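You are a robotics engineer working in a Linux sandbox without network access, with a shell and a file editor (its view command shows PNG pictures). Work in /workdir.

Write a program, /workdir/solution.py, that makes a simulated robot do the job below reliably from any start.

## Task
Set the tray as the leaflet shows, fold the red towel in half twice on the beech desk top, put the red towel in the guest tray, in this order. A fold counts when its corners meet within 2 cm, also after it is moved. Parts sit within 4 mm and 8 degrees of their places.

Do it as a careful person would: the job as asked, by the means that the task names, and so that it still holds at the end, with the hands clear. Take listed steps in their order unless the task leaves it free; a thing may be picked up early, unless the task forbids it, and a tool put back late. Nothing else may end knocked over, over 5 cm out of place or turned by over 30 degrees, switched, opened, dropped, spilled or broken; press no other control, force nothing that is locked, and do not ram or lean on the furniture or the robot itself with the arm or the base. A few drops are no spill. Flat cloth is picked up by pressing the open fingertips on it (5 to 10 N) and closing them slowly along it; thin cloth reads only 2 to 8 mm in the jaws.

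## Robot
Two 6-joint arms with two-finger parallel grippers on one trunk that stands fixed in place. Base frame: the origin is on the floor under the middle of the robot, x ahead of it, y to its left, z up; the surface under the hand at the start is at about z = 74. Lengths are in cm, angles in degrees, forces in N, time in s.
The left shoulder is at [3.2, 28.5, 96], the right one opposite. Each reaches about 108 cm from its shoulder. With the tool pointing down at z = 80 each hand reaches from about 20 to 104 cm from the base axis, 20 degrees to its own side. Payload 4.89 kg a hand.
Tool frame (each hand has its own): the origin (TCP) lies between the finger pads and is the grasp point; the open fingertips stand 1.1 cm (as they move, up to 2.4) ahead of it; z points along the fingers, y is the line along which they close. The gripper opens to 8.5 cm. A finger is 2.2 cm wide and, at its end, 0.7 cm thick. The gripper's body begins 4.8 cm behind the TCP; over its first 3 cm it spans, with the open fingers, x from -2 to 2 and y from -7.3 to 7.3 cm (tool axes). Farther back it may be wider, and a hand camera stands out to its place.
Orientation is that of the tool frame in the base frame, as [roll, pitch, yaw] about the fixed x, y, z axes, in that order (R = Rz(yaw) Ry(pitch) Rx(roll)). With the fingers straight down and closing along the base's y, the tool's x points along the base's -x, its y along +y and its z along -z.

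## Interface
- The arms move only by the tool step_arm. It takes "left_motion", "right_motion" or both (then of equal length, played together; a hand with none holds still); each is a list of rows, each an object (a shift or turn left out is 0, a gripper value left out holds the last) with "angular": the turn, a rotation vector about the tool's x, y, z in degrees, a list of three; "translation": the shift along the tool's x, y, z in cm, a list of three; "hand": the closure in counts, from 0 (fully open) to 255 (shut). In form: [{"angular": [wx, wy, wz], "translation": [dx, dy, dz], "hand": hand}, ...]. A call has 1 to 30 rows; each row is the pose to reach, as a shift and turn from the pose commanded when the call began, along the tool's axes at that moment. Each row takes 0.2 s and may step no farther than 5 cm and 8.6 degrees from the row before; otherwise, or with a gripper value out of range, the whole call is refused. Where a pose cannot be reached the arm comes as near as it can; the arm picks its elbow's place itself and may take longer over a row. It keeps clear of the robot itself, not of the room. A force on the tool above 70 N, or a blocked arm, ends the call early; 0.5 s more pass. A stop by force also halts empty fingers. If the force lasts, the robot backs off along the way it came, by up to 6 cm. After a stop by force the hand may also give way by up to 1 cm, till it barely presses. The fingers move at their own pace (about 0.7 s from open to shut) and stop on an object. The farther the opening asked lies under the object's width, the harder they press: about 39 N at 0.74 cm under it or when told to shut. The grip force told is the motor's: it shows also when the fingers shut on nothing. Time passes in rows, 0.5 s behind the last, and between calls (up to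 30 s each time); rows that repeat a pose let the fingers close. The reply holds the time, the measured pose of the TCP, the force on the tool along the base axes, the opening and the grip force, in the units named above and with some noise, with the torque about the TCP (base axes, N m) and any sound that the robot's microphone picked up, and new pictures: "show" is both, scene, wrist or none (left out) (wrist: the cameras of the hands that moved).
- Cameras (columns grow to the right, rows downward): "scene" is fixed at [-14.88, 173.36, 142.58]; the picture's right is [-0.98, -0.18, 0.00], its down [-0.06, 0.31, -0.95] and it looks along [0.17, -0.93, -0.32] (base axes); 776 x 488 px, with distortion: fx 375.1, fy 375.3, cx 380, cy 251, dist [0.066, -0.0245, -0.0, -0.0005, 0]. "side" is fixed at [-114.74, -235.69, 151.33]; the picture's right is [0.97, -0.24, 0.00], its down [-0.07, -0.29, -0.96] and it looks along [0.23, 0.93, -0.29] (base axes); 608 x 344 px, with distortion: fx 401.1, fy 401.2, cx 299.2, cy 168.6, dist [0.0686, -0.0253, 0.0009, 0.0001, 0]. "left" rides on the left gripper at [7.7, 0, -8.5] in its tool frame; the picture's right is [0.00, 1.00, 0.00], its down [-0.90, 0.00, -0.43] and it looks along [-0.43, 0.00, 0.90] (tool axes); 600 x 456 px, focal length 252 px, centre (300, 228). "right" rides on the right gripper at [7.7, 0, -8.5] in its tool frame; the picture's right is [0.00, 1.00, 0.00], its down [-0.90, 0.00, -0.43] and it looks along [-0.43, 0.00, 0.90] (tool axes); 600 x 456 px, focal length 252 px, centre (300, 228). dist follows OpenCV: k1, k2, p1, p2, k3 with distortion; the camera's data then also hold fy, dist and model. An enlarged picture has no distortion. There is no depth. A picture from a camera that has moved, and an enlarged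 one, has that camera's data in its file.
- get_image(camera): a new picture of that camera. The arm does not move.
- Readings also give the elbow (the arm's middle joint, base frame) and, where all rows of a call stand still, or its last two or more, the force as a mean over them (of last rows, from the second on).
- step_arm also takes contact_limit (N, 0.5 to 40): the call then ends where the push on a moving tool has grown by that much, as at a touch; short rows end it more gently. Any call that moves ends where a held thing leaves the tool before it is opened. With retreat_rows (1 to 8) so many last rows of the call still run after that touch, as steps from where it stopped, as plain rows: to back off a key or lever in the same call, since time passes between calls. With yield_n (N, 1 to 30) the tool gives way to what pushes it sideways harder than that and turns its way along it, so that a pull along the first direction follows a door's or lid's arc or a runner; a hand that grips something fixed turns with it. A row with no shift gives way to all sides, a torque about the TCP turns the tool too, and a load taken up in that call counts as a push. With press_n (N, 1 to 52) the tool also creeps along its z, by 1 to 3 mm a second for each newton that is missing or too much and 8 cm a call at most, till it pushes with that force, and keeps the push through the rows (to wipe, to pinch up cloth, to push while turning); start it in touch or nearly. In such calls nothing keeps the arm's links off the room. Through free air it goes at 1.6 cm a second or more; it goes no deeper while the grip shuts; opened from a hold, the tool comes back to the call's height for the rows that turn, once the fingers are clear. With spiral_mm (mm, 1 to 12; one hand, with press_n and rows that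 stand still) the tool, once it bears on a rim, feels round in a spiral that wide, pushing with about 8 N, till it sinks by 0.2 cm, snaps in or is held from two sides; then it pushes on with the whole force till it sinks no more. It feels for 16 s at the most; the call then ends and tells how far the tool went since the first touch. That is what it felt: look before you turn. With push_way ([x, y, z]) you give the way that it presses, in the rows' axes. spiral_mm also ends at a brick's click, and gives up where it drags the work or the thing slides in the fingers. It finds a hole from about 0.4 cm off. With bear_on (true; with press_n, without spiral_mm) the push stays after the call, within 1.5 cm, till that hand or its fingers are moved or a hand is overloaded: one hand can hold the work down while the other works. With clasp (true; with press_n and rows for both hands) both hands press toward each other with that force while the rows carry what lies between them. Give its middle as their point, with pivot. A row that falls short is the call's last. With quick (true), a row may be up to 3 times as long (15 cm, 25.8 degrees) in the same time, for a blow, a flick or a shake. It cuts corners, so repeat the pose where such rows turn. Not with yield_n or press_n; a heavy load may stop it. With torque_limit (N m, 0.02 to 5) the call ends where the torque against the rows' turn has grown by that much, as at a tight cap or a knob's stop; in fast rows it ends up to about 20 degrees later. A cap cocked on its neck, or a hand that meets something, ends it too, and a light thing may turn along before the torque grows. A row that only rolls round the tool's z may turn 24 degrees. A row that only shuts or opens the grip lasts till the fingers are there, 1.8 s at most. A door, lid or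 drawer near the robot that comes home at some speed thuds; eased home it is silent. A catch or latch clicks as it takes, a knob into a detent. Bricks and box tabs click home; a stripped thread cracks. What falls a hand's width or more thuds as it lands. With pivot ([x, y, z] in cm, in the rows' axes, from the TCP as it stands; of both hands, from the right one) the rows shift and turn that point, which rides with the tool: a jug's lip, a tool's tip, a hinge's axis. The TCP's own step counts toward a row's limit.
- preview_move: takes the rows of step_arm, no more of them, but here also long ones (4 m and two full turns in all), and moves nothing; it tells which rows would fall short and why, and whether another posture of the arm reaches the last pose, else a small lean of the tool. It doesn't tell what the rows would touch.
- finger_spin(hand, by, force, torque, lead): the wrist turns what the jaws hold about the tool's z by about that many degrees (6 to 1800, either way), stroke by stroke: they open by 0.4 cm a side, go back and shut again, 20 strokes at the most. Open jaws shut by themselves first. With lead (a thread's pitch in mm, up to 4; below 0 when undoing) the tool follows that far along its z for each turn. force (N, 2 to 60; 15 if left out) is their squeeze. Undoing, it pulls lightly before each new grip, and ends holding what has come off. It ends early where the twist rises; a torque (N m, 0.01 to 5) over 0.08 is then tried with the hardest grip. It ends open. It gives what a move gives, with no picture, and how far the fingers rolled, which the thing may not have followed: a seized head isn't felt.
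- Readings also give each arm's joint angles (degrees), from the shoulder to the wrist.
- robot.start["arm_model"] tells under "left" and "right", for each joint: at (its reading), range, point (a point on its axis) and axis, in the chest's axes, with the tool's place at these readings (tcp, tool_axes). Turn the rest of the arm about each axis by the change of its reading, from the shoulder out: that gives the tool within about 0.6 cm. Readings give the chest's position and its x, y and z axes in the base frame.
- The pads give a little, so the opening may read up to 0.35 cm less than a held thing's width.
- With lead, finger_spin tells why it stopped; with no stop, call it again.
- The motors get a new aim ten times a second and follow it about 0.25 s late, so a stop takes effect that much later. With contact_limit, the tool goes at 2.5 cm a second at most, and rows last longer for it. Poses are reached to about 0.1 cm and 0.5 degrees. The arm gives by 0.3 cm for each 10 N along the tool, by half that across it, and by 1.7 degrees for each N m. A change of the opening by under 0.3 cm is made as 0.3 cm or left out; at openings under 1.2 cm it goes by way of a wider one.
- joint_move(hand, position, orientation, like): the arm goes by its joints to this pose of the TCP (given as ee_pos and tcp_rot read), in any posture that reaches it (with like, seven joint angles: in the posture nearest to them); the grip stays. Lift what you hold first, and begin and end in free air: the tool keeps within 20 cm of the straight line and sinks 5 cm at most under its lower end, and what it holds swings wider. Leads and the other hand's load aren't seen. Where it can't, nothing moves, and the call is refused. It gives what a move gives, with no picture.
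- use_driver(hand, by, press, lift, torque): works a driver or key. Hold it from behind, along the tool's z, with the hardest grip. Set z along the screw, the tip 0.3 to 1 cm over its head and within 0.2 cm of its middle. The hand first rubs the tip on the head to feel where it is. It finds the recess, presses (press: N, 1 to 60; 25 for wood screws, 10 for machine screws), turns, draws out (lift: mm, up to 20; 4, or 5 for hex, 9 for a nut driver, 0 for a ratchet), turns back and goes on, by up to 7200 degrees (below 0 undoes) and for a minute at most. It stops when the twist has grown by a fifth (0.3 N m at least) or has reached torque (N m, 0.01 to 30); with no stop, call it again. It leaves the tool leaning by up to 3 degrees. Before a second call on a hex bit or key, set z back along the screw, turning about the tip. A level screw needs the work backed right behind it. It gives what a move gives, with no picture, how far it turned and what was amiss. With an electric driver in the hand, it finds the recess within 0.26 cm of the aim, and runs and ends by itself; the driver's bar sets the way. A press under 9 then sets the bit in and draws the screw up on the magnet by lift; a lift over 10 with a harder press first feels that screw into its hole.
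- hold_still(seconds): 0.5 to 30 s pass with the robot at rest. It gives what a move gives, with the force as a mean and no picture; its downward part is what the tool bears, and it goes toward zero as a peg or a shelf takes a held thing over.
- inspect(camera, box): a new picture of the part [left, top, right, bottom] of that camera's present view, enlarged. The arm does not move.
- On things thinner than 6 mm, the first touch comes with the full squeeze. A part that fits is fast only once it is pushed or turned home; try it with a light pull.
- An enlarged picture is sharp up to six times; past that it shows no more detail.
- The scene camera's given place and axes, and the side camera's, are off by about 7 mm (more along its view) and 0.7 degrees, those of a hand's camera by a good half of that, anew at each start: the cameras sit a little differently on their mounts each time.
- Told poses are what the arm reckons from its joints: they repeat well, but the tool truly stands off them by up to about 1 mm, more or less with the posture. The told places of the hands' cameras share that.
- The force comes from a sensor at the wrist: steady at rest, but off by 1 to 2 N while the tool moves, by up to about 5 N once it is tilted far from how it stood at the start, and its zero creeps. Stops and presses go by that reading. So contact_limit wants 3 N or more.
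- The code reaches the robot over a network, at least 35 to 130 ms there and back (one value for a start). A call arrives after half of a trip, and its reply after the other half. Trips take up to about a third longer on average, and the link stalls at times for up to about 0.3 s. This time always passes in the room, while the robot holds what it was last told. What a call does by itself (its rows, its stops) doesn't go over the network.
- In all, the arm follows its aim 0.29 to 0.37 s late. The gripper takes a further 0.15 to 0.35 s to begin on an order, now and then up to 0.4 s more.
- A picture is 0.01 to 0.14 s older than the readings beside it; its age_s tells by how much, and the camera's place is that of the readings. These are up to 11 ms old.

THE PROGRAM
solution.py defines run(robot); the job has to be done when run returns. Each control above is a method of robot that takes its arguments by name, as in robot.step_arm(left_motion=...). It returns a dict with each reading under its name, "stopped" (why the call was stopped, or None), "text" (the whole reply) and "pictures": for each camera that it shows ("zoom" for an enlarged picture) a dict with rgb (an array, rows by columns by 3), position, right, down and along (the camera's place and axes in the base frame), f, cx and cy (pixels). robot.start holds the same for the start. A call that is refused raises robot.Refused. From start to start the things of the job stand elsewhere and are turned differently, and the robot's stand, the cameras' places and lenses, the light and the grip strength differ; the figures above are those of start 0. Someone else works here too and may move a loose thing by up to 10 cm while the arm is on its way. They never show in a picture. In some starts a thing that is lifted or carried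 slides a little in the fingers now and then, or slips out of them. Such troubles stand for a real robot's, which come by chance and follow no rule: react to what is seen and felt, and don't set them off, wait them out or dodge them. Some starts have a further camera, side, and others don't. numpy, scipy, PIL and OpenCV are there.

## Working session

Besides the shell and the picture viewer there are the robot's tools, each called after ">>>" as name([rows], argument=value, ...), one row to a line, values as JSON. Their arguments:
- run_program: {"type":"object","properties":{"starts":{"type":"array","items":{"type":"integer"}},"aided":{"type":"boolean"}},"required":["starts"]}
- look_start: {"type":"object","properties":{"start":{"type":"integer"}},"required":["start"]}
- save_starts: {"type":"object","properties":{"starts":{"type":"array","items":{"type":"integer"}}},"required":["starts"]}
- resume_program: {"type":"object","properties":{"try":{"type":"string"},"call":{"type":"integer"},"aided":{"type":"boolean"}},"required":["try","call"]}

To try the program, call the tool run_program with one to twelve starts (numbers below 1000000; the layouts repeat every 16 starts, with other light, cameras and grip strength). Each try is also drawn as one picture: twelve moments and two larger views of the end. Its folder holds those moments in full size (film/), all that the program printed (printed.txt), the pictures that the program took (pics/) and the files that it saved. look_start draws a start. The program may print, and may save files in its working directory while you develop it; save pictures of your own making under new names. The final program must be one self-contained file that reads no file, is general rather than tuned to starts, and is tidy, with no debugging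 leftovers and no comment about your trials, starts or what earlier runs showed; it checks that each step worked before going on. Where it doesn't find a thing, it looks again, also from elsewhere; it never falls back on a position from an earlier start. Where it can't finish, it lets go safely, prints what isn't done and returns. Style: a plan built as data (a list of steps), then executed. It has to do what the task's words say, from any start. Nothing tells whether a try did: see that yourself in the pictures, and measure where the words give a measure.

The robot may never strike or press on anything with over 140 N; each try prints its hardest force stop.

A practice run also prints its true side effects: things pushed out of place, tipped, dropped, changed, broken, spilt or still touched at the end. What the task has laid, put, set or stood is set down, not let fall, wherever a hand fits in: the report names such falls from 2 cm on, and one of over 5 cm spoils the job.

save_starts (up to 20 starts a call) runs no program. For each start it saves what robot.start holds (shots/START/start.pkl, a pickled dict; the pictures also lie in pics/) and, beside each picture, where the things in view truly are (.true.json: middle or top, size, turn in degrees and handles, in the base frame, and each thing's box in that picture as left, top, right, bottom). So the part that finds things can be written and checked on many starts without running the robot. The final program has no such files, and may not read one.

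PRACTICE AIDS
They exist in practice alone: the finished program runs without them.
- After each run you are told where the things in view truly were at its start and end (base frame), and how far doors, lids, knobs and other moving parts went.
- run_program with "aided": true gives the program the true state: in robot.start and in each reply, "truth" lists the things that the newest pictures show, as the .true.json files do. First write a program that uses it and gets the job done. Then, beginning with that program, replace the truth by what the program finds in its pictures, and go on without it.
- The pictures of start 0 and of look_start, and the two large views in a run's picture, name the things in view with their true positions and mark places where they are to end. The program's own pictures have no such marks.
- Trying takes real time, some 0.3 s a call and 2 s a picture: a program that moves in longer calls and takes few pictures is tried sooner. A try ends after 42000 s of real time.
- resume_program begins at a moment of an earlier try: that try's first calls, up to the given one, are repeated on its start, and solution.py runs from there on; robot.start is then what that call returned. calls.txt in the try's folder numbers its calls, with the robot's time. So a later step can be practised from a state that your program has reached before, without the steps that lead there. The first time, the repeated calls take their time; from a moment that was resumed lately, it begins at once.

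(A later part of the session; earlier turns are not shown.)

View /workdir/view/a.png

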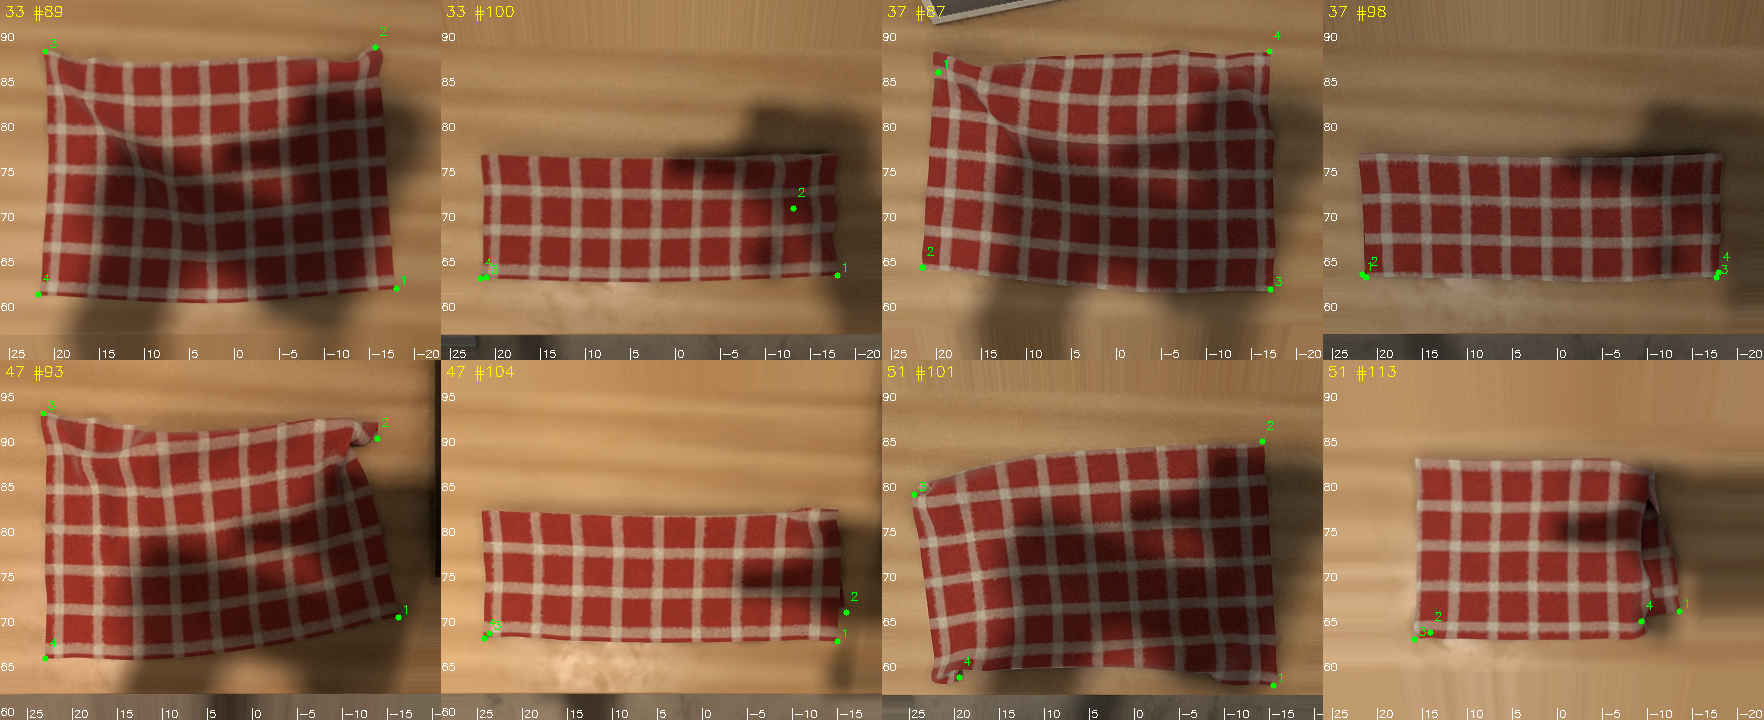

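```bash
cd /workdir && ls && wc -l src/*
```

```text
build.py
dev
mont.py
pics
runs
shots
solution.py
src
start0
truths.py
view
   27 src/a_head.py
  191 src/b_motion.py
  265 src/c_vision.py
  131 src/d_bench.py
  249 src/e_tray.py
  150 src/f_cloth.py
  546 src/g_towel.py
   72 src/h_plan.py
 1631 total
```

```bash
cd /workdir && cat src/g_towel.py
```

```text
# ---------------------------------------------------------------- handling the towel

PINCH_FORCE = 7.0
UPRIGHT = np.zeros(2)
ROLL = {"left": -90.0, "right": 90.0}
OVERHANG = 2.6


def other_hand(hand):
    return HANDS[1 - HANDS.index(hand)]


def work_centre(bench):
    """The middle of the free desk top beside the tray."""
    return np.array([bench.front + 17.0, max(bench.places[BIG_RING][1] + 41.0, 6.0)])


def fingertips(bench, hand):
    pose = bench.arms.pose(hand)
    return (pose[:3] + tip_length(0.0) * axes_of(pose)[:, 2])[:2]


def hand_at(bench, hand, xy, height, yaw):
    return bench.arms.reaching(hand, xy, bench.desk + height, yaw)


def hands_at(bench, grips, height, opening=0.0):
    """Poses for grips {hand: (place, yaw, lean)}.  A hand that stands close behind the other leans back from it."""
    poses, far = {}, None
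    for hand in sorted(grips, key=lambda hand: -grips[hand][0][0]):
        xy, yaw, lean = grips[hand]
        if far:
            way = grips[far][0] - xy
            needed = poses[far][4:] @ unit(way) + 15.0 - 1.5 * (np.linalg.norm(way) - 15.0)
            lean = lean + max(needed, 0.0) * ramp(unit(way)[0], 0.0, 0.5) * unit(way)
        poses[hand], far = bench.arms.reaching(hand, xy, bench.desk + height, yaw, opening, lean), hand
    return poses


def along_path(stations):
    return {hand: [poses[hand] for poses in stations] for hand in stations[0]}


def see_towel(bench, hand, xy, height=0.3):
    """Look down on the towel with one hand, the other out of the way; if need be from other places."""
    for hand, place in ((hand, xy), ("left", (75.0, 32.0)), ("right", (75.0, -32.0)), ("left", (64.0, 0.0))):
        for _ in range(2):
            above, other = bench.within_reach(hand, pose_at(place, bench.desk + 38.0)), other_hand(hand)
            bench.go_both({hand: [bench.raised(hand, 14.0), above], other: [bench.raised(other, 14.0), bench.parked(other)]},
                          opening=OPEN, show="wrist")
            bench.cloth = Cloth(bench, bench.shown(hand), height)
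            snapshot(bench, hand, bench.cloth)
            if bench.cloth.is_whole():
                return bench.cloth
            if bench.cloth.share < 0.02:
                break
            place = bench.cloth.points.mean(axis=0)
    raise Trouble("the towel is not to be seen")


def holds_cloth(bench, hand, thinnest=0.08):
    return thinnest < bench.arms.opening(hand) < 1.8


def check_pinch(bench, hands, thinnest=0.08):
    for hand in hands:
        if not holds_cloth(bench, hand, thinnest):
            raise Trouble(f"the towel is not in the {hand} hand")


def bear(bench, hands, force, **options):
    """Press the fingertips down till they bear with about this force."""
    for _ in range(4):
        bench.arms.rest(hands, 4, press_n=force, **options)
        if min(bench.arms.force(hand)[2] for hand in hands) > 0.6 * force:
            return
    raise Trouble("the fingers do not bear on the towel")


def touch(bench, grips, opening, force=PINCH_FORCE, **options):
    """Press the open fingertips on the cloth, if it still lies as last seen.  Grips are {hand: (place, yaw, lean)}."""
    bench.go_both(along_path([hands_at(bench, grips, height, opening) for height in (12.0, 0.9)]), opening=opening, show="wrist")
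    for hand, (xy, _, _) in grips.items():
        close = Cloth(bench, bench.shown(hand))
        changed = (close.mask != bench.cloth.mask)[close.seen & bench.cloth.seen & within(xy, 10.0)]
        note('   touch', hand, np.round(xy, 1), 'changed %.2f' % np.mean(changed))
        if changed.sum() > 0.35 * len(changed):
            raise Trouble("the towel has been moved")
    bear(bench, list(grips), force, **options)


def pinch(bench, grips, opening):
    """Gather the cloth between the fingertips into a ridge, and raise it a little."""
    arms, hands = bench.arms, list(grips)
    touch(bench, grips, opening)
    if arms.grip(hands, *np.linspace(opening, 1.3, int(opening))[1:], 0.0, press_n=PINCH_FORCE):
        arms.grip(hands, 1.3, 0.0, press_n=PINCH_FORCE)
    carry(bench, {hand: [shifted(arms.pose(hand), z=3.0)] for hand in hands}, step=2.0)
    note('   pinched', [bench.arms.opening(hand) for hand in hands])


def corner_grip(corner, depth, yaw_near=0.0):
    """The grip across a corner, with the yaw nearest to the one given."""
    return corner.tip + depth * corner.inward, yaw_near + wrap(bearing(corner.inward) - yaw_near, 180.0), UPRIGHT


def carry(bench, paths, step=2.5, thinnest=0.08):
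    bench.go_both(paths, step=step, show="wrist")
    check_pinch(bench, paths, thinnest)


def lift(bench, hands, height=9.0):
    """Raise the open hands.  The robot may stop once for each, where the cloth comes off its fingertips."""
    paths = {hand: [bench.within_reach(hand, shifted(bench.arms.pose(hand), z=height))] for hand in hands}
    if all(bench.arms.move(paths, step=3.0) for _ in hands):
        bench.go_both(paths, step=3.0)


def let_go(bench, hands, opening=4.5):
    bench.arms.grip(hands, opening / 2, opening)
    lift(bench, hands)


def lay_on_desk(bench, hand):
    """Bring the towel that hangs from this hand over the free desk top, and lay it down there."""
    arms, centre = bench.arms, work_centre(bench)
    yaw = np.clip(arms.pose(hand)[3], -90.0, 90.0)
    way = ((centre, 40.0), (centre + 10.0 * SIDE[hand] * LEFT, 2.5))
    arms.move({hand: [bench.raised(hand, 30.0)] + [hand_at(bench, hand, xy, height, yaw) for xy, height in way]}, step=3.0)
    let_go(bench, [hand])


def level(bench, xy, height, way, lean=75.0, roll=90.0):
    """A pose with the fingers pointing nearly level along this way, one above the other."""
    return tip_pose(xy, bench.desk + height, 0.0, bearing(way) + roll, lean * way)


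def opened(pose, opening):
    """The pose at which the lower fingertip stands where it does with the jaws shut at the pose given."""
    _, jaws, along = axes_of(pose).T
    shift = (tip_length(0.0) - tip_length(opening)) * along + np.sign(jaws[2]) * jaws * opening / 2
    return shifted(pose, shift[:2], shift[2])


def pitched(bench, hand, xy, height, way, pitch, toward):
    """The pose of a hand that pointed level along a way, once the direction "toward" has dipped by this angle."""
    axes = swing(-pitch * toward) @ axes_of(level(bench, xy, 0.0, way, 90.0, ROLL[hand]))
    return pose_of(np.append(xy, bench.desk + height) - tip_length(0.0) * axes[:, 2], axes, ROLL[hand])


def clamp(bench, places, layers):
    """Take the layers that jut out over the desk's edge flat between the jaws.  Places are {hand: (place, way)}.  Returns where."""
    arms = bench.arms

    def before_edge(xy, way, distance):
        return xy + way * (bench.front - distance - FINGER_WIDTH / 2 * abs(way[1]) - xy[0]) / way[0]

    def poses(distance, height, opening, lean=75.0):
        return {hand: opened(level(bench, before_edge(xy, way, distance), height, way, lean, ROLL[hand]), opening)
                for hand, (xy, way) in places.items()}

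    bench.go_both(along_path([poses(7.0, 15.0, 5.5, 50.0), poses(5.5, -2.1, 5.5)]), opening=5.5)
    bench.go_both(along_path([poses(0.45, -2.1, 5.5)]), step=2.0, show="wrist")
    bench.go_both(along_path([poses(0.8, -0.4, 5.5)]), step=0.7, show="wrist")
    arms.grip_moving(poses(0.5, -0.2, 1.3), 5.5, 1.3)
    arms.grip(list(places), 1.3, 0.0, show="wrist")
    note('   clamped', [arms.opening(hand) for hand in places])
    for hand in places:
        if not 0.14 * layers - 0.2 < arms.opening(hand) < 1.8 or np.linalg.norm(arms.force(hand)) > 10.0:
            raise Trouble("the jaws did not close on all layers of the towel, or not on them alone")
    return {hand: before_edge(*place, 0.5) for hand, place in places.items()}


def unclamp(bench):
    """Open the right hand's jaws upward and draw the lower finger out from under the cloth."""
    pose = opened(bench.arms.pose("right"), 4.0)
    bench.arms.grip_moving({"right": pose}, 0.9, 4.0, show="wrist")
    along = axes_of(pose)[:, 2]
    back = shifted(pose, -4.0 * along[:2], -4.0 * along[2])
    bench.go("right", back, shifted(back, -3.0 * unit(along[:2]), 9.0), step=1.5, show="wrist")


class Line:
    """The towel hanging between both hands, as from a clothes line."""

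    def __init__(self, bench, thinnest=0.08, leans=None):
        left, right = (fingertips(bench, hand) for hand in HANDS)
        self.bench, self.thinnest, self.leans = bench, thinnest, leans or dict.fromkeys(HANDS, UPRIGHT)
        self.middle, self.width, self.angle = (left + right) / 2, gap(left, right), 90.0 + wrap(bearing(left - right) - 90.0)
        self.twists = {hand: bench.arms.pose(hand)[3] - self.angle for hand in HANDS}
        self.height = 3.0

    def _poses(self, middle, height, angle):
        half = heading(angle) * self.width / 2
        return hands_at(self.bench, {hand: (middle + SIDE[hand] * half, angle + self.twists[hand], self.leans[hand]) for hand in HANDS}, height)

    def go(self, *way, angle=90.0):
        """Carry it through these places (its middle, its height), turned so that it runs at this angle toward the left hand."""
        states = [np.array([*self.middle, self.height, self.angle])]
        for middle, height in way:
            count = int(abs(angle - states[-1][3]) / 15.0) + 1
            states += list(np.linspace(states[-1], [*middle, height, angle], count + 1)[1:])
        carry(self.bench, along_path([self._poses(state[:2], *state[2:]) for state in states[1:]]), thinnest=self.thinnest)
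        (self.middle, self.height), self.angle = way[-1], angle

    def stretch(self, most):
        """Draw the hands apart till the cloth pulls, and keep a width that just holds it straight.  Returns whether it did pull."""
        arms, more = self.bench.arms, heading(self.angle) * (most - self.width) / 2
        taut = arms.move({hand: [shifted(arms.pose(hand), SIDE[hand] * more)] for hand in HANDS}, step=0.5, contact_limit=3.0)
        check_pinch(self.bench, HANDS, self.thinnest)
        self.width = gap(*(fingertips(self.bench, hand) for hand in HANDS)) - 0.7
        note('   stretched to %.1f' % (self.width + 0.7))
        return taut


# ---------------------------------------------------------------- spreading the towel

FLAT = np.array([TOWEL_SHORT, TOWEL_LONG])
CORNER_DEPTH = 2.6


def pick_corner(bench, hand):
    """The most pointed corner that has room for the hand and lies within its reach."""
    cloth = bench.cloth
    free = bare_wood([cloth.view], bench.desk) | ~cloth.seen | ndimage.binary_dilation(cloth.mask, disc(1.5))
    things = GRID[~ndimage.binary_closing(free, disc(1.0), border_value=1) & (GRID[..., 0] > bench.front + 3.0)]
    middle = cloth.points.mean(axis=0)

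    def cost(corner):
        xy, yaw, _ = corner_grip(corner, 3.0)
        room = np.linalg.norm(things - xy, axis=1).min(initial=10.0)
        reach = min(bench.arms.spare_reach(hand, tip_pose(xy, bench.desk, 0.0, yaw)), xy[0] - bench.front - 1.0)
        evenness = cloth.weave(xy, 5.0)[1]
        return corner.angle - 3.0 * gap(corner.tip, middle) - 80.0 * evenness - 12.0 * room - 15.0 * min(reach, 2.0)

    farthest = cloth.points[np.argmax(np.linalg.norm(cloth.points - middle, axis=1))]
    return min(cloth.corners() or [cloth.corner_at(farthest)], key=cost)


def fetch(bench):
    """Bring the towel over from the right hand's side of the desk."""
    pinch(bench, {"right": (bench.cloth.points.mean(axis=0), 0.0, UPRIGHT)}, 5.0)
    lay_on_desk(bench, "right")


def trail(bench):
    """Lift the towel by a corner with the left hand and draw it out lengthwise on the desk."""
    (x, y), corner = work_centre(bench), pick_corner(bench, "left")
    grip = corner_grip(corner, 2.8)
    pinch(bench, {"left": grip}, 4.8)
    turned = -90.0 if heading(grip[1]) @ corner.inward > 0 else 90.0
    way = (((x - 2.0, y + 6.0), 45.0), ((x - 2.0, y - 24.0), 45.0), ((x - 1.0, y - 14.0), 39.0), ((x, y + 26.0), 2.5))
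    carry(bench, {"left": [hand_at(bench, "left", bench.cloth.points.mean(axis=0), 26.0, grip[1])]
                  + [hand_at(bench, "left", place, height, turned) for place, height in way]}, step=3.3)


def lay_diagonal(bench):
    """Take the far end of the trailed towel too, and lay it down creased along its diagonal."""
    (x, y), front = work_centre(bench), bench.front
    cloth = bench.cloth = Cloth(bench, bench.view_from("right", (x, y - 8.0), 36.0))
    snapshot(bench, "right", cloth)
    lengths = np.linalg.norm(cloth.points - fingertips(bench, "left"), axis=1)
    if lengths.max(initial=0.0) < 24.0:
        raise Trouble("the towel is still bunched up")
    pinch(bench, {"right": corner_grip(cloth.corner_at(cloth.points[np.argmax(lengths)], 6.0), 3.0, 90.0)}, 6.0)
    line = Line(bench)
    line.width, line.twists = line.width - 1.0, {"left": bench.arms.pose("left")[3] - 90.0, "right": 0.0}
    line.go(((x, y), 12.0), ((front + 28.0, y), 25.0))
    line.stretch(44.0)
    line.go(((front + 31.0, y), 23.0), ((front + 26.0, y), 18.0), ((front + 8.0, y), 1.2))
    let_go(bench, HANDS)


def comb(line, reach, height):
    """Lay the hanging towel down away from the robot.  Its tail is drawn over the desk's edge, which leaves it flat."""
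    (_, y), front = work_centre(line.bench), line.bench.front
    line.go(((front - 5.0, y), 28.0))
    line.go(((front - 3.0, y), 22.5), ((front + 12.0, y), 10.0), ((front + reach, y), height))


def lay_flat(bench, corners):
    """Lift a long edge by its left and right corner till the towel hangs open, and lay it down with that edge leading."""
    (left, right), (x, y) = corners, work_centre(bench)
    normal = across(left.tip - right.tip)
    outward = np.sign(normal[0] * (normal @ (left.tip - bench.cloth.points.mean(axis=0))))
    yaws = {hand: 45.0 * SIDE[hand] * outward for hand in HANDS}
    pinch(bench, {hand: corner_grip(corner, CORNER_DEPTH, 0.8 * yaws[hand]) for hand, corner in zip(HANDS, corners)}, 2 * CORNER_DEPTH)
    line = Line(bench)
    line.width, line.twists = min(line.width, 31.0), {hand: yaws[hand] - 90.0 for hand in HANDS}
    line.go(((x, y), 14.0), ((x - 8.0 * outward, y), 28.0))
    line.stretch(38.0)
    comb(line, 27.0, 1.0)
    let_go(bench, HANDS, 2 * CORNER_DEPTH)


def lies_open(bench):
    """Whether the towel lies spread out with a straight long edge toward the robot."""
    cloth = bench.cloth
    if cloth.share < 0.62:
        return False
    left, right = cloth.near_corners()
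    middle, along = (left + right) / 2, unit(left - right)
    bow = cloth.span(-across(along), along, middle @ along - 6.0, middle @ along + 6.0)[0] + middle @ across(along)
    ahead, aside = middle - (bench.front, work_centre(bench)[1])
    note('   open? share %.2f' % cloth.share, left.round(1), right.round(1), 'length %.1f bow %.1f' % (gap(left, right), bow), round(cloth.box.skew, 1))
    return (abs(gap(left, right) - TOWEL_LONG) < 2.5 and abs(bow) < 3.0 and abs(bearing(along) - 90.0) < 15.0
            and abs(cloth.box.skew) < 15.0 and -3.0 < ahead < 14.0 and abs(aside) < 12.0)


def spread_towel(bench):
    """Open the towel out, each time from the edge that lies best."""
    lays = 0
    see_towel(bench, "left", bench.cloth.box.centre if bench.cloth else work_centre(bench) + 18.0 * LEFT)
    for _ in range(7):
        if lies_open(bench):
            return
        corners = lays < 2 and bench.cloth.free_edge()
        lays = lays + 1 if corners else 0
        if corners:
            lay_flat(bench, corners)
        elif bench.cloth.box.centre[1] < work_centre(bench)[1] - 18.0:
            fetch(bench)
        else:
            trail(bench)
            lay_diagonal(bench)
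        see_towel(bench, "left", work_centre(bench), 0.2)


def jut_edge(bench):
    """Press on the towel behind its near corners and push these out over the desk's edge.  Returns where they are then."""
    corners = dict(zip(HANDS, bench.cloth.near_corners()))
    edge = corners["left"] - corners["right"]
    yaw, half = bearing(edge) - 90.0, np.linalg.norm(edge) / 2 + 0.1
    ends = {hand: np.array([bench.front - OVERHANG, work_centre(bench)[1] + SIDE[hand] * half]) for hand in HANDS}
    inset = {hand: np.array([4.7, -3.4 * SIDE[hand]]) for hand in HANDS}
    touch(bench, {hand: (turned(corners[hand] + inset[hand], corners[hand], yaw), yaw, UPRIGHT) for hand in HANDS}, 4.0)
    bench.go_both({hand: [pose_at(ends[hand] + inset[hand], bench.arms.pose(hand)[2])] for hand in HANDS}, step=1.0, press_n=6.0, show="wrist")
    lift(bench, HANDS)
    return ends


def turn_over(bench):
    """Take the near corners flat in the jaws, which leaves no crease in them, and lay the towel down by them."""
    arms, ways = bench.arms, {hand: heading(18.0 * SIDE[hand]) for hand in HANDS}
    grips = clamp(bench, {hand: (corner - 1.6 * SIDE[hand] * LEFT, ways[hand]) for hand, corner in jut_edge(bench).items()}, 1)
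    rise = ((1.5, 5.0, 25.0), (6.0, 15.0, 50.0), (8.0, 28.0, 80.0))
    carry(bench, {hand: [pitched(bench, hand, grips[hand] + out * AHEAD, height, ways[hand], pitch, AHEAD) for out, height, pitch in rise]
                  for hand in HANDS}, thinnest=-1.0)
    line = Line(bench, -1.0, {hand: arms.pose(hand)[4:] for hand in HANDS})
    line.height, line.width = 28.0, line.width - 0.5
    if not line.stretch(line.width + 5.0):
        raise Trouble("the towel is not in both hands")
    comb(line, 27.5, 0.4)
    arms.grip_moving({hand: shifted(arms.pose(hand), 1.25 * AHEAD, 0.2) for hand in HANDS}, 0.9, 2.5, show="wrist")
    bench.go_both({hand: [bench.within_reach(hand, shifted(arms.pose(hand), 2.2 * AHEAD, z)) for z in (0.0, 8.0)] for hand in HANDS}, step=1.5, show="wrist")
    see_towel(bench, "left", work_centre(bench), 0.2)


def lies_flat(bench):
    cloth = bench.cloth
    note('   flat? share %.2f' % cloth.share, cloth.box.size.round(1), 'short', cloth.shortfalls(FLAT).round(1))
    return lies_open(bench) and cloth.shortfalls(FLAT).max() < 1.2


def smooth_towel(bench):
    """Turn the towel over till no corner is turned in any more."""
    for _ in range(3):
        turn_over(bench)
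        if lies_flat(bench) or not lies_open(bench):
            return


# ---------------------------------------------------------------- folding the towel

HALVED = np.array([18.9, TOWEL_SHORT])
QUARTERED = np.array([18.9, 13.1])
COMPARTMENT = np.array([24.4, 19.8])
SKEW = 12.0


def crease_ends(cloth, inset):
    """The near and the far end of the line that halves the towel between its left and its right edge."""
    away, left = cloth.box.axes
    ends = []
    for side in (-1.0, 1.0):
        middle = cloth.beside(1, side, 1.5, 4.5).mean()
        ends.append(middle * left + (cloth.span(side * away, left, middle - 2.5, middle + 2.5)[1] - inset) * side * away)
    return ends


def fold_once(bench):
    """Lift the towel by its middle line, so that its halves hang side by side, and lay it down over the desk's edge.

    It is laid askew, so that the left pair of corners juts out over the edge where the jaws can get under it.
    """
    near, far = crease_ends(bench.cloth, 1.6)
    yaw, way, angle = bearing(far - near), heading(SKEW), 90.0 + SKEW
    pinch(bench, {"left": (far, yaw, UPRIGHT), "right": (near, yaw, UPRIGHT)}, 5.0)
    line = Line(bench)
    line.width -= 0.3
    line.go((line.middle, TOWEL_LONG / 2), angle=line.angle)
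    line.stretch(line.width + 4.0)
    end = np.array([bench.front - OVERHANG, work_centre(bench)[1] + 11.0]) + 17.3 * way - TOWEL_SHORT / 2 * across(way)
    line.go((end - 27.0 * way, 21.0), angle=angle)
    line.go(*((end - back * way, height) for back, height in ((26.0, 13.5), (19.0, 11.0), (4.0, 2.5), (0.0, 0.7))), angle=angle)
    let_go(bench, HANDS, 4.0)
    see_towel(bench, "right", work_centre(bench) - 6.0 * AHEAD, 0.4)


def is_halved(bench):
    cloth = bench.cloth
    depths, width = [np.ptp(cloth.beside(0, side)) for side in (-1.0, 1.0)], np.ptp(cloth.beside(1, -1.0))
    note('   halved? share %.3f' % cloth.share, cloth.box.centre.round(1), cloth.box.size.round(2), round(cloth.box.skew, 1), np.round(depths, 2), round(width, 2), cloth.shortfalls(cloth.box.size).round(1))
    return np.all(np.abs(cloth.box.size - HALVED) < 2.0) and max(depths) < HALVED[0] + 1.5 and width < HALVED[1] + 2.0


def slide(bench, xy, crest, shift, turn, height):
    """Press on the crest of a crease, which ties the layers together, and slide and turn the towel by it."""
    note('   slide', xy.round(1), np.round(shift, 1), round(turn, 1))
    centre = turned(bench.cloth.box.centre, xy, turn) + shift
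    touch(bench, {"right": (xy, wrap(bearing(crest) + 45.0, 180.0) + 45.0, UPRIGHT)}, 7.5)
    pose = bench.arms.pose("right")
    bench.go("right", pose_at(pose[:2] + shift, pose[2], pose[3] + turn, pose[4:]), step=0.8, press_n=6.0)
    see_towel(bench, "right", centre, height)


def jut_pair(bench):
    """Turn the halved towel till its left pair of corners juts out as far as the jaws need."""
    for _ in range(3):
        box = bench.cloth.box
        missing = box.corner((-1.0, 1.0))[0] - bench.front + OVERHANG
        note('   overhang %.2f' % (OVERHANG - missing))
        if -0.6 < missing < 0.8:
            return
        turn = np.clip(box.skew + 3.2 * missing, 7.0, 21.0) - box.skew
        slide(bench, box.corner((1.0, 0.0), 2.0), box.axes[1], np.clip(2.0 * missing, -5.0, 5.0) * box.axes[1], turn, 0.4)
    raise Trouble("the towel's corners do not jut out over the desk's edge")


def fold_twice(bench):
    """Turn the left half over onto the right: its corners in the right hand's jaws, its far end in the left hand's."""
    jut_pair(bench)
    arms, cloth = bench.arms, bench.cloth
    (away, left), yaw = cloth.box.axes, cloth.box.skew
    near_right, near_left = cloth.beside(1, -1.0, 0.7, 3.5)[0], cloth.beside(1, -1.0, 2.5, 5.5)[1]
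    far, (far_right, far_left) = cloth.beside(0, 1.0, 3.0, 8.0)[1] - 3.5, cloth.beside(1, 1.0, 2.5, 5.5)
    start = clamp(bench, {"right": ((near_left - 1.6) * left, away)}, 2)["right"]
    end = start + (near_right + 1.6 - start @ left) * left - 0.3 * away
    touch(bench, {"left": (far * away + (far_left - 1.3) * left, yaw, 2.0 * left)}, 4.0)
    arms.grip_moving({"left": shifted(arms.pose("left"), -1.35 * left)}, 4.0, 1.3, press_n=PINCH_FORCE)
    arms.grip(["left"], 1.3, 0.0, press_n=PINCH_FORCE)
    far_start, far_end = fingertips(bench, "left"), (far - 0.7) * away + (far_right + 3.0) * left

    def arc(share):
        over, up, low = (1 - np.cos(np.pi * share)) / 2, np.sin(np.pi * share), 0.3 + 0.9 * share
        return {"right": level(bench, start + over * (end - start), low + 9.7 * up, away, 75.0 - 15.0 * share, 90.0 - 180.0 * share),
                "left": hand_at(bench, "left", far_start + over * (far_end - far_start), low + 7.7 * up, yaw)}

    for shares in np.split(np.linspace(0.125, 1.0, 8), 2):
        carry(bench, along_path([arc(share) for share in shares]))
    arms.grip_moving({"left": shifted(arms.pose("left"), -1.5 * left, 0.3)}, 0.9, 3.0)
    bench.go("left", *(bench.within_reach("left", shifted(arms.pose("left"), -1.5 * left, z)) for z in (2.5, 6.0)), step=1.5, show="wrist")
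    holder = {"left": (far * away + (far_right + 6.5) * left, yaw, UPRIGHT)}
    bench.go("left", *(hands_at(bench, holder, height, 3.0)["left"] for height in (7.0, 1.3)), step=2.5)
    bear(bench, ["left"], 5.0, bear_on=True, show="wrist")
    unclamp(bench)
    lift(bench, ["left"])
    see_towel(bench, "right", end + 8.0 * away + 5.0 * left, 0.8)


def is_quartered(bench):
    cloth = bench.cloth
    depth, width = np.ptp(cloth.beside(0, -1.0)), np.ptp(cloth.beside(1, -1.0))
    note('   quartered? share %.3f' % cloth.share, cloth.box.centre.round(1), cloth.box.size.round(2), round(cloth.box.skew, 1), round(depth, 2), round(width, 2), cloth.shortfalls(cloth.box.size).round(1))
    return np.all(np.abs(cloth.box.size - QUARTERED) < 3.0)


# ---------------------------------------------------------------- laying the towel in the tray

def find_tray(bench):
    """The middle of the tray's towel compartment, as the last view of the towel shows it."""
    view, grid = bench.cloth.view, plane(WORK_X, WORK_Y, bench.desk + 1.8)
    guess = np.mean([bench.places[ring][:2] for ring in RINGS], axis=0) - 18.1 * AHEAD
    dark = np.where(view.sees(grid), 1.0 - sample(view.colour("wood"), view.project(grid)), 0.5).astype(np.float32)
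    x, y = np.meshgrid(np.arange(-60, 61) * CELL, np.arange(-60, 61) * CELL, indexing="ij")
    outside = np.maximum(-x - 12.85, np.abs(y) - 10.5)
    kernel = np.where((np.abs(outside) < 1.3) & (x < 10.0), -np.sign(outside), 0.0)
    score = cv2.filter2D(dark, -1, (kernel / np.sum(kernel > 0)).astype(np.float32)) * within(guess, 12.0)
    centre = GRID[np.unravel_index(np.argmax(score), score.shape)]
    note('   tray', centre, 'guess', guess.round(1), 'score %.2f' % score.max())
    if score.max() < 0.5:
        bench.cloth.view = bench.view_from("right", guess, 38.0)
        return None
    for shape in RINGS + PARTS:
        bench.places[shape] = bench.places[shape] + np.append(centre - guess, 0.0)
    return centre


def see_tray(bench):
    for _ in range(2):
        centre = find_tray(bench)
        if centre is not None:
            return centre
    raise Trouble("the tray is not to be seen")


def jut_stack(bench):
    """Slide the folded towel square to the desk's edge, till its stack of corners juts out over it."""
    for _ in range(4):
        cloth, box = bench.cloth, bench.cloth.box
        stack = np.array([cloth.beside(0, -1.0, 1.5, 4.5)[0], box.corner((-1.0, -1.0), 3.0) @ box.axes[1]]) @ box.axes
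        note('   overhang %.2f' % (bench.front - stack[0]))
        if -0.4 < bench.front - stack[0] - OVERHANG < 0.7 and abs(box.skew) < 10.0:
            return stack
        xy, turn = box.corner((1.0, 1.0), (8.0, 2.3)), -box.skew - 2.0
        slide(bench, xy, box.axes[0], (bench.front - OVERHANG - 0.3 - turned(stack, xy, turn)[0]) * AHEAD, turn, 0.8)
    raise Trouble("the towel's corners do not jut out over the desk's edge")


def stow_towel(bench):
    """Take all four corners in the jaws, so that they stay together, and lay the towel down in the tray."""
    stack = jut_stack(bench)
    box, tray = bench.cloth.box, see_tray(bench)
    start = clamp(bench, {"right": (stack, box.axes[0])}, 4)["right"]
    lever = box.axes @ (box.corner((1.0, 0.0), QUARTERED[0] / 2) - start)
    way, end = unit(lever), tray - lever
    hang = way @ (lever + QUARTERED / 2) + 0.5

    def pose(xy, height, pitch, ahead=AHEAD):
        return pitched(bench, "right", xy, height, ahead, pitch, turned(way, UPRIGHT, bearing(ahead)))

    rise = ((1.5, 5.0, 25.0), (6.0, 13.0, 45.0), (11.0, hang + 3.0, 65.0))
    descent = ((hang - 3.0, hang + 0.5, 65.0), (0.5 * hang, 0.78 * hang, 58.0), (2.8, 7.5, 52.0), (0.0, 2.1, 50.0))
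    carry(bench, {"right": [pose(start + out * way @ box.axes, height, pitch, box.axes[0]) for out, height, pitch in rise]
                  + [pose(end + (hang - 2.0) * way, hang + 3.5, 65.0)]})
    carry(bench, {"right": [pose(end + out * way, height, pitch) for out, height, pitch in descent]}, step=2.0)
    unclamp(bench)
    see_towel(bench, "right", tray, 1.3)


def is_stowed(bench):
    reach = np.abs(bench.cloth.points - see_tray(bench)).max(axis=0)
    note('   stowed?', reach)
    return is_quartered(bench) and np.all(reach < COMPARTMENT / 2 + 0.8)
```

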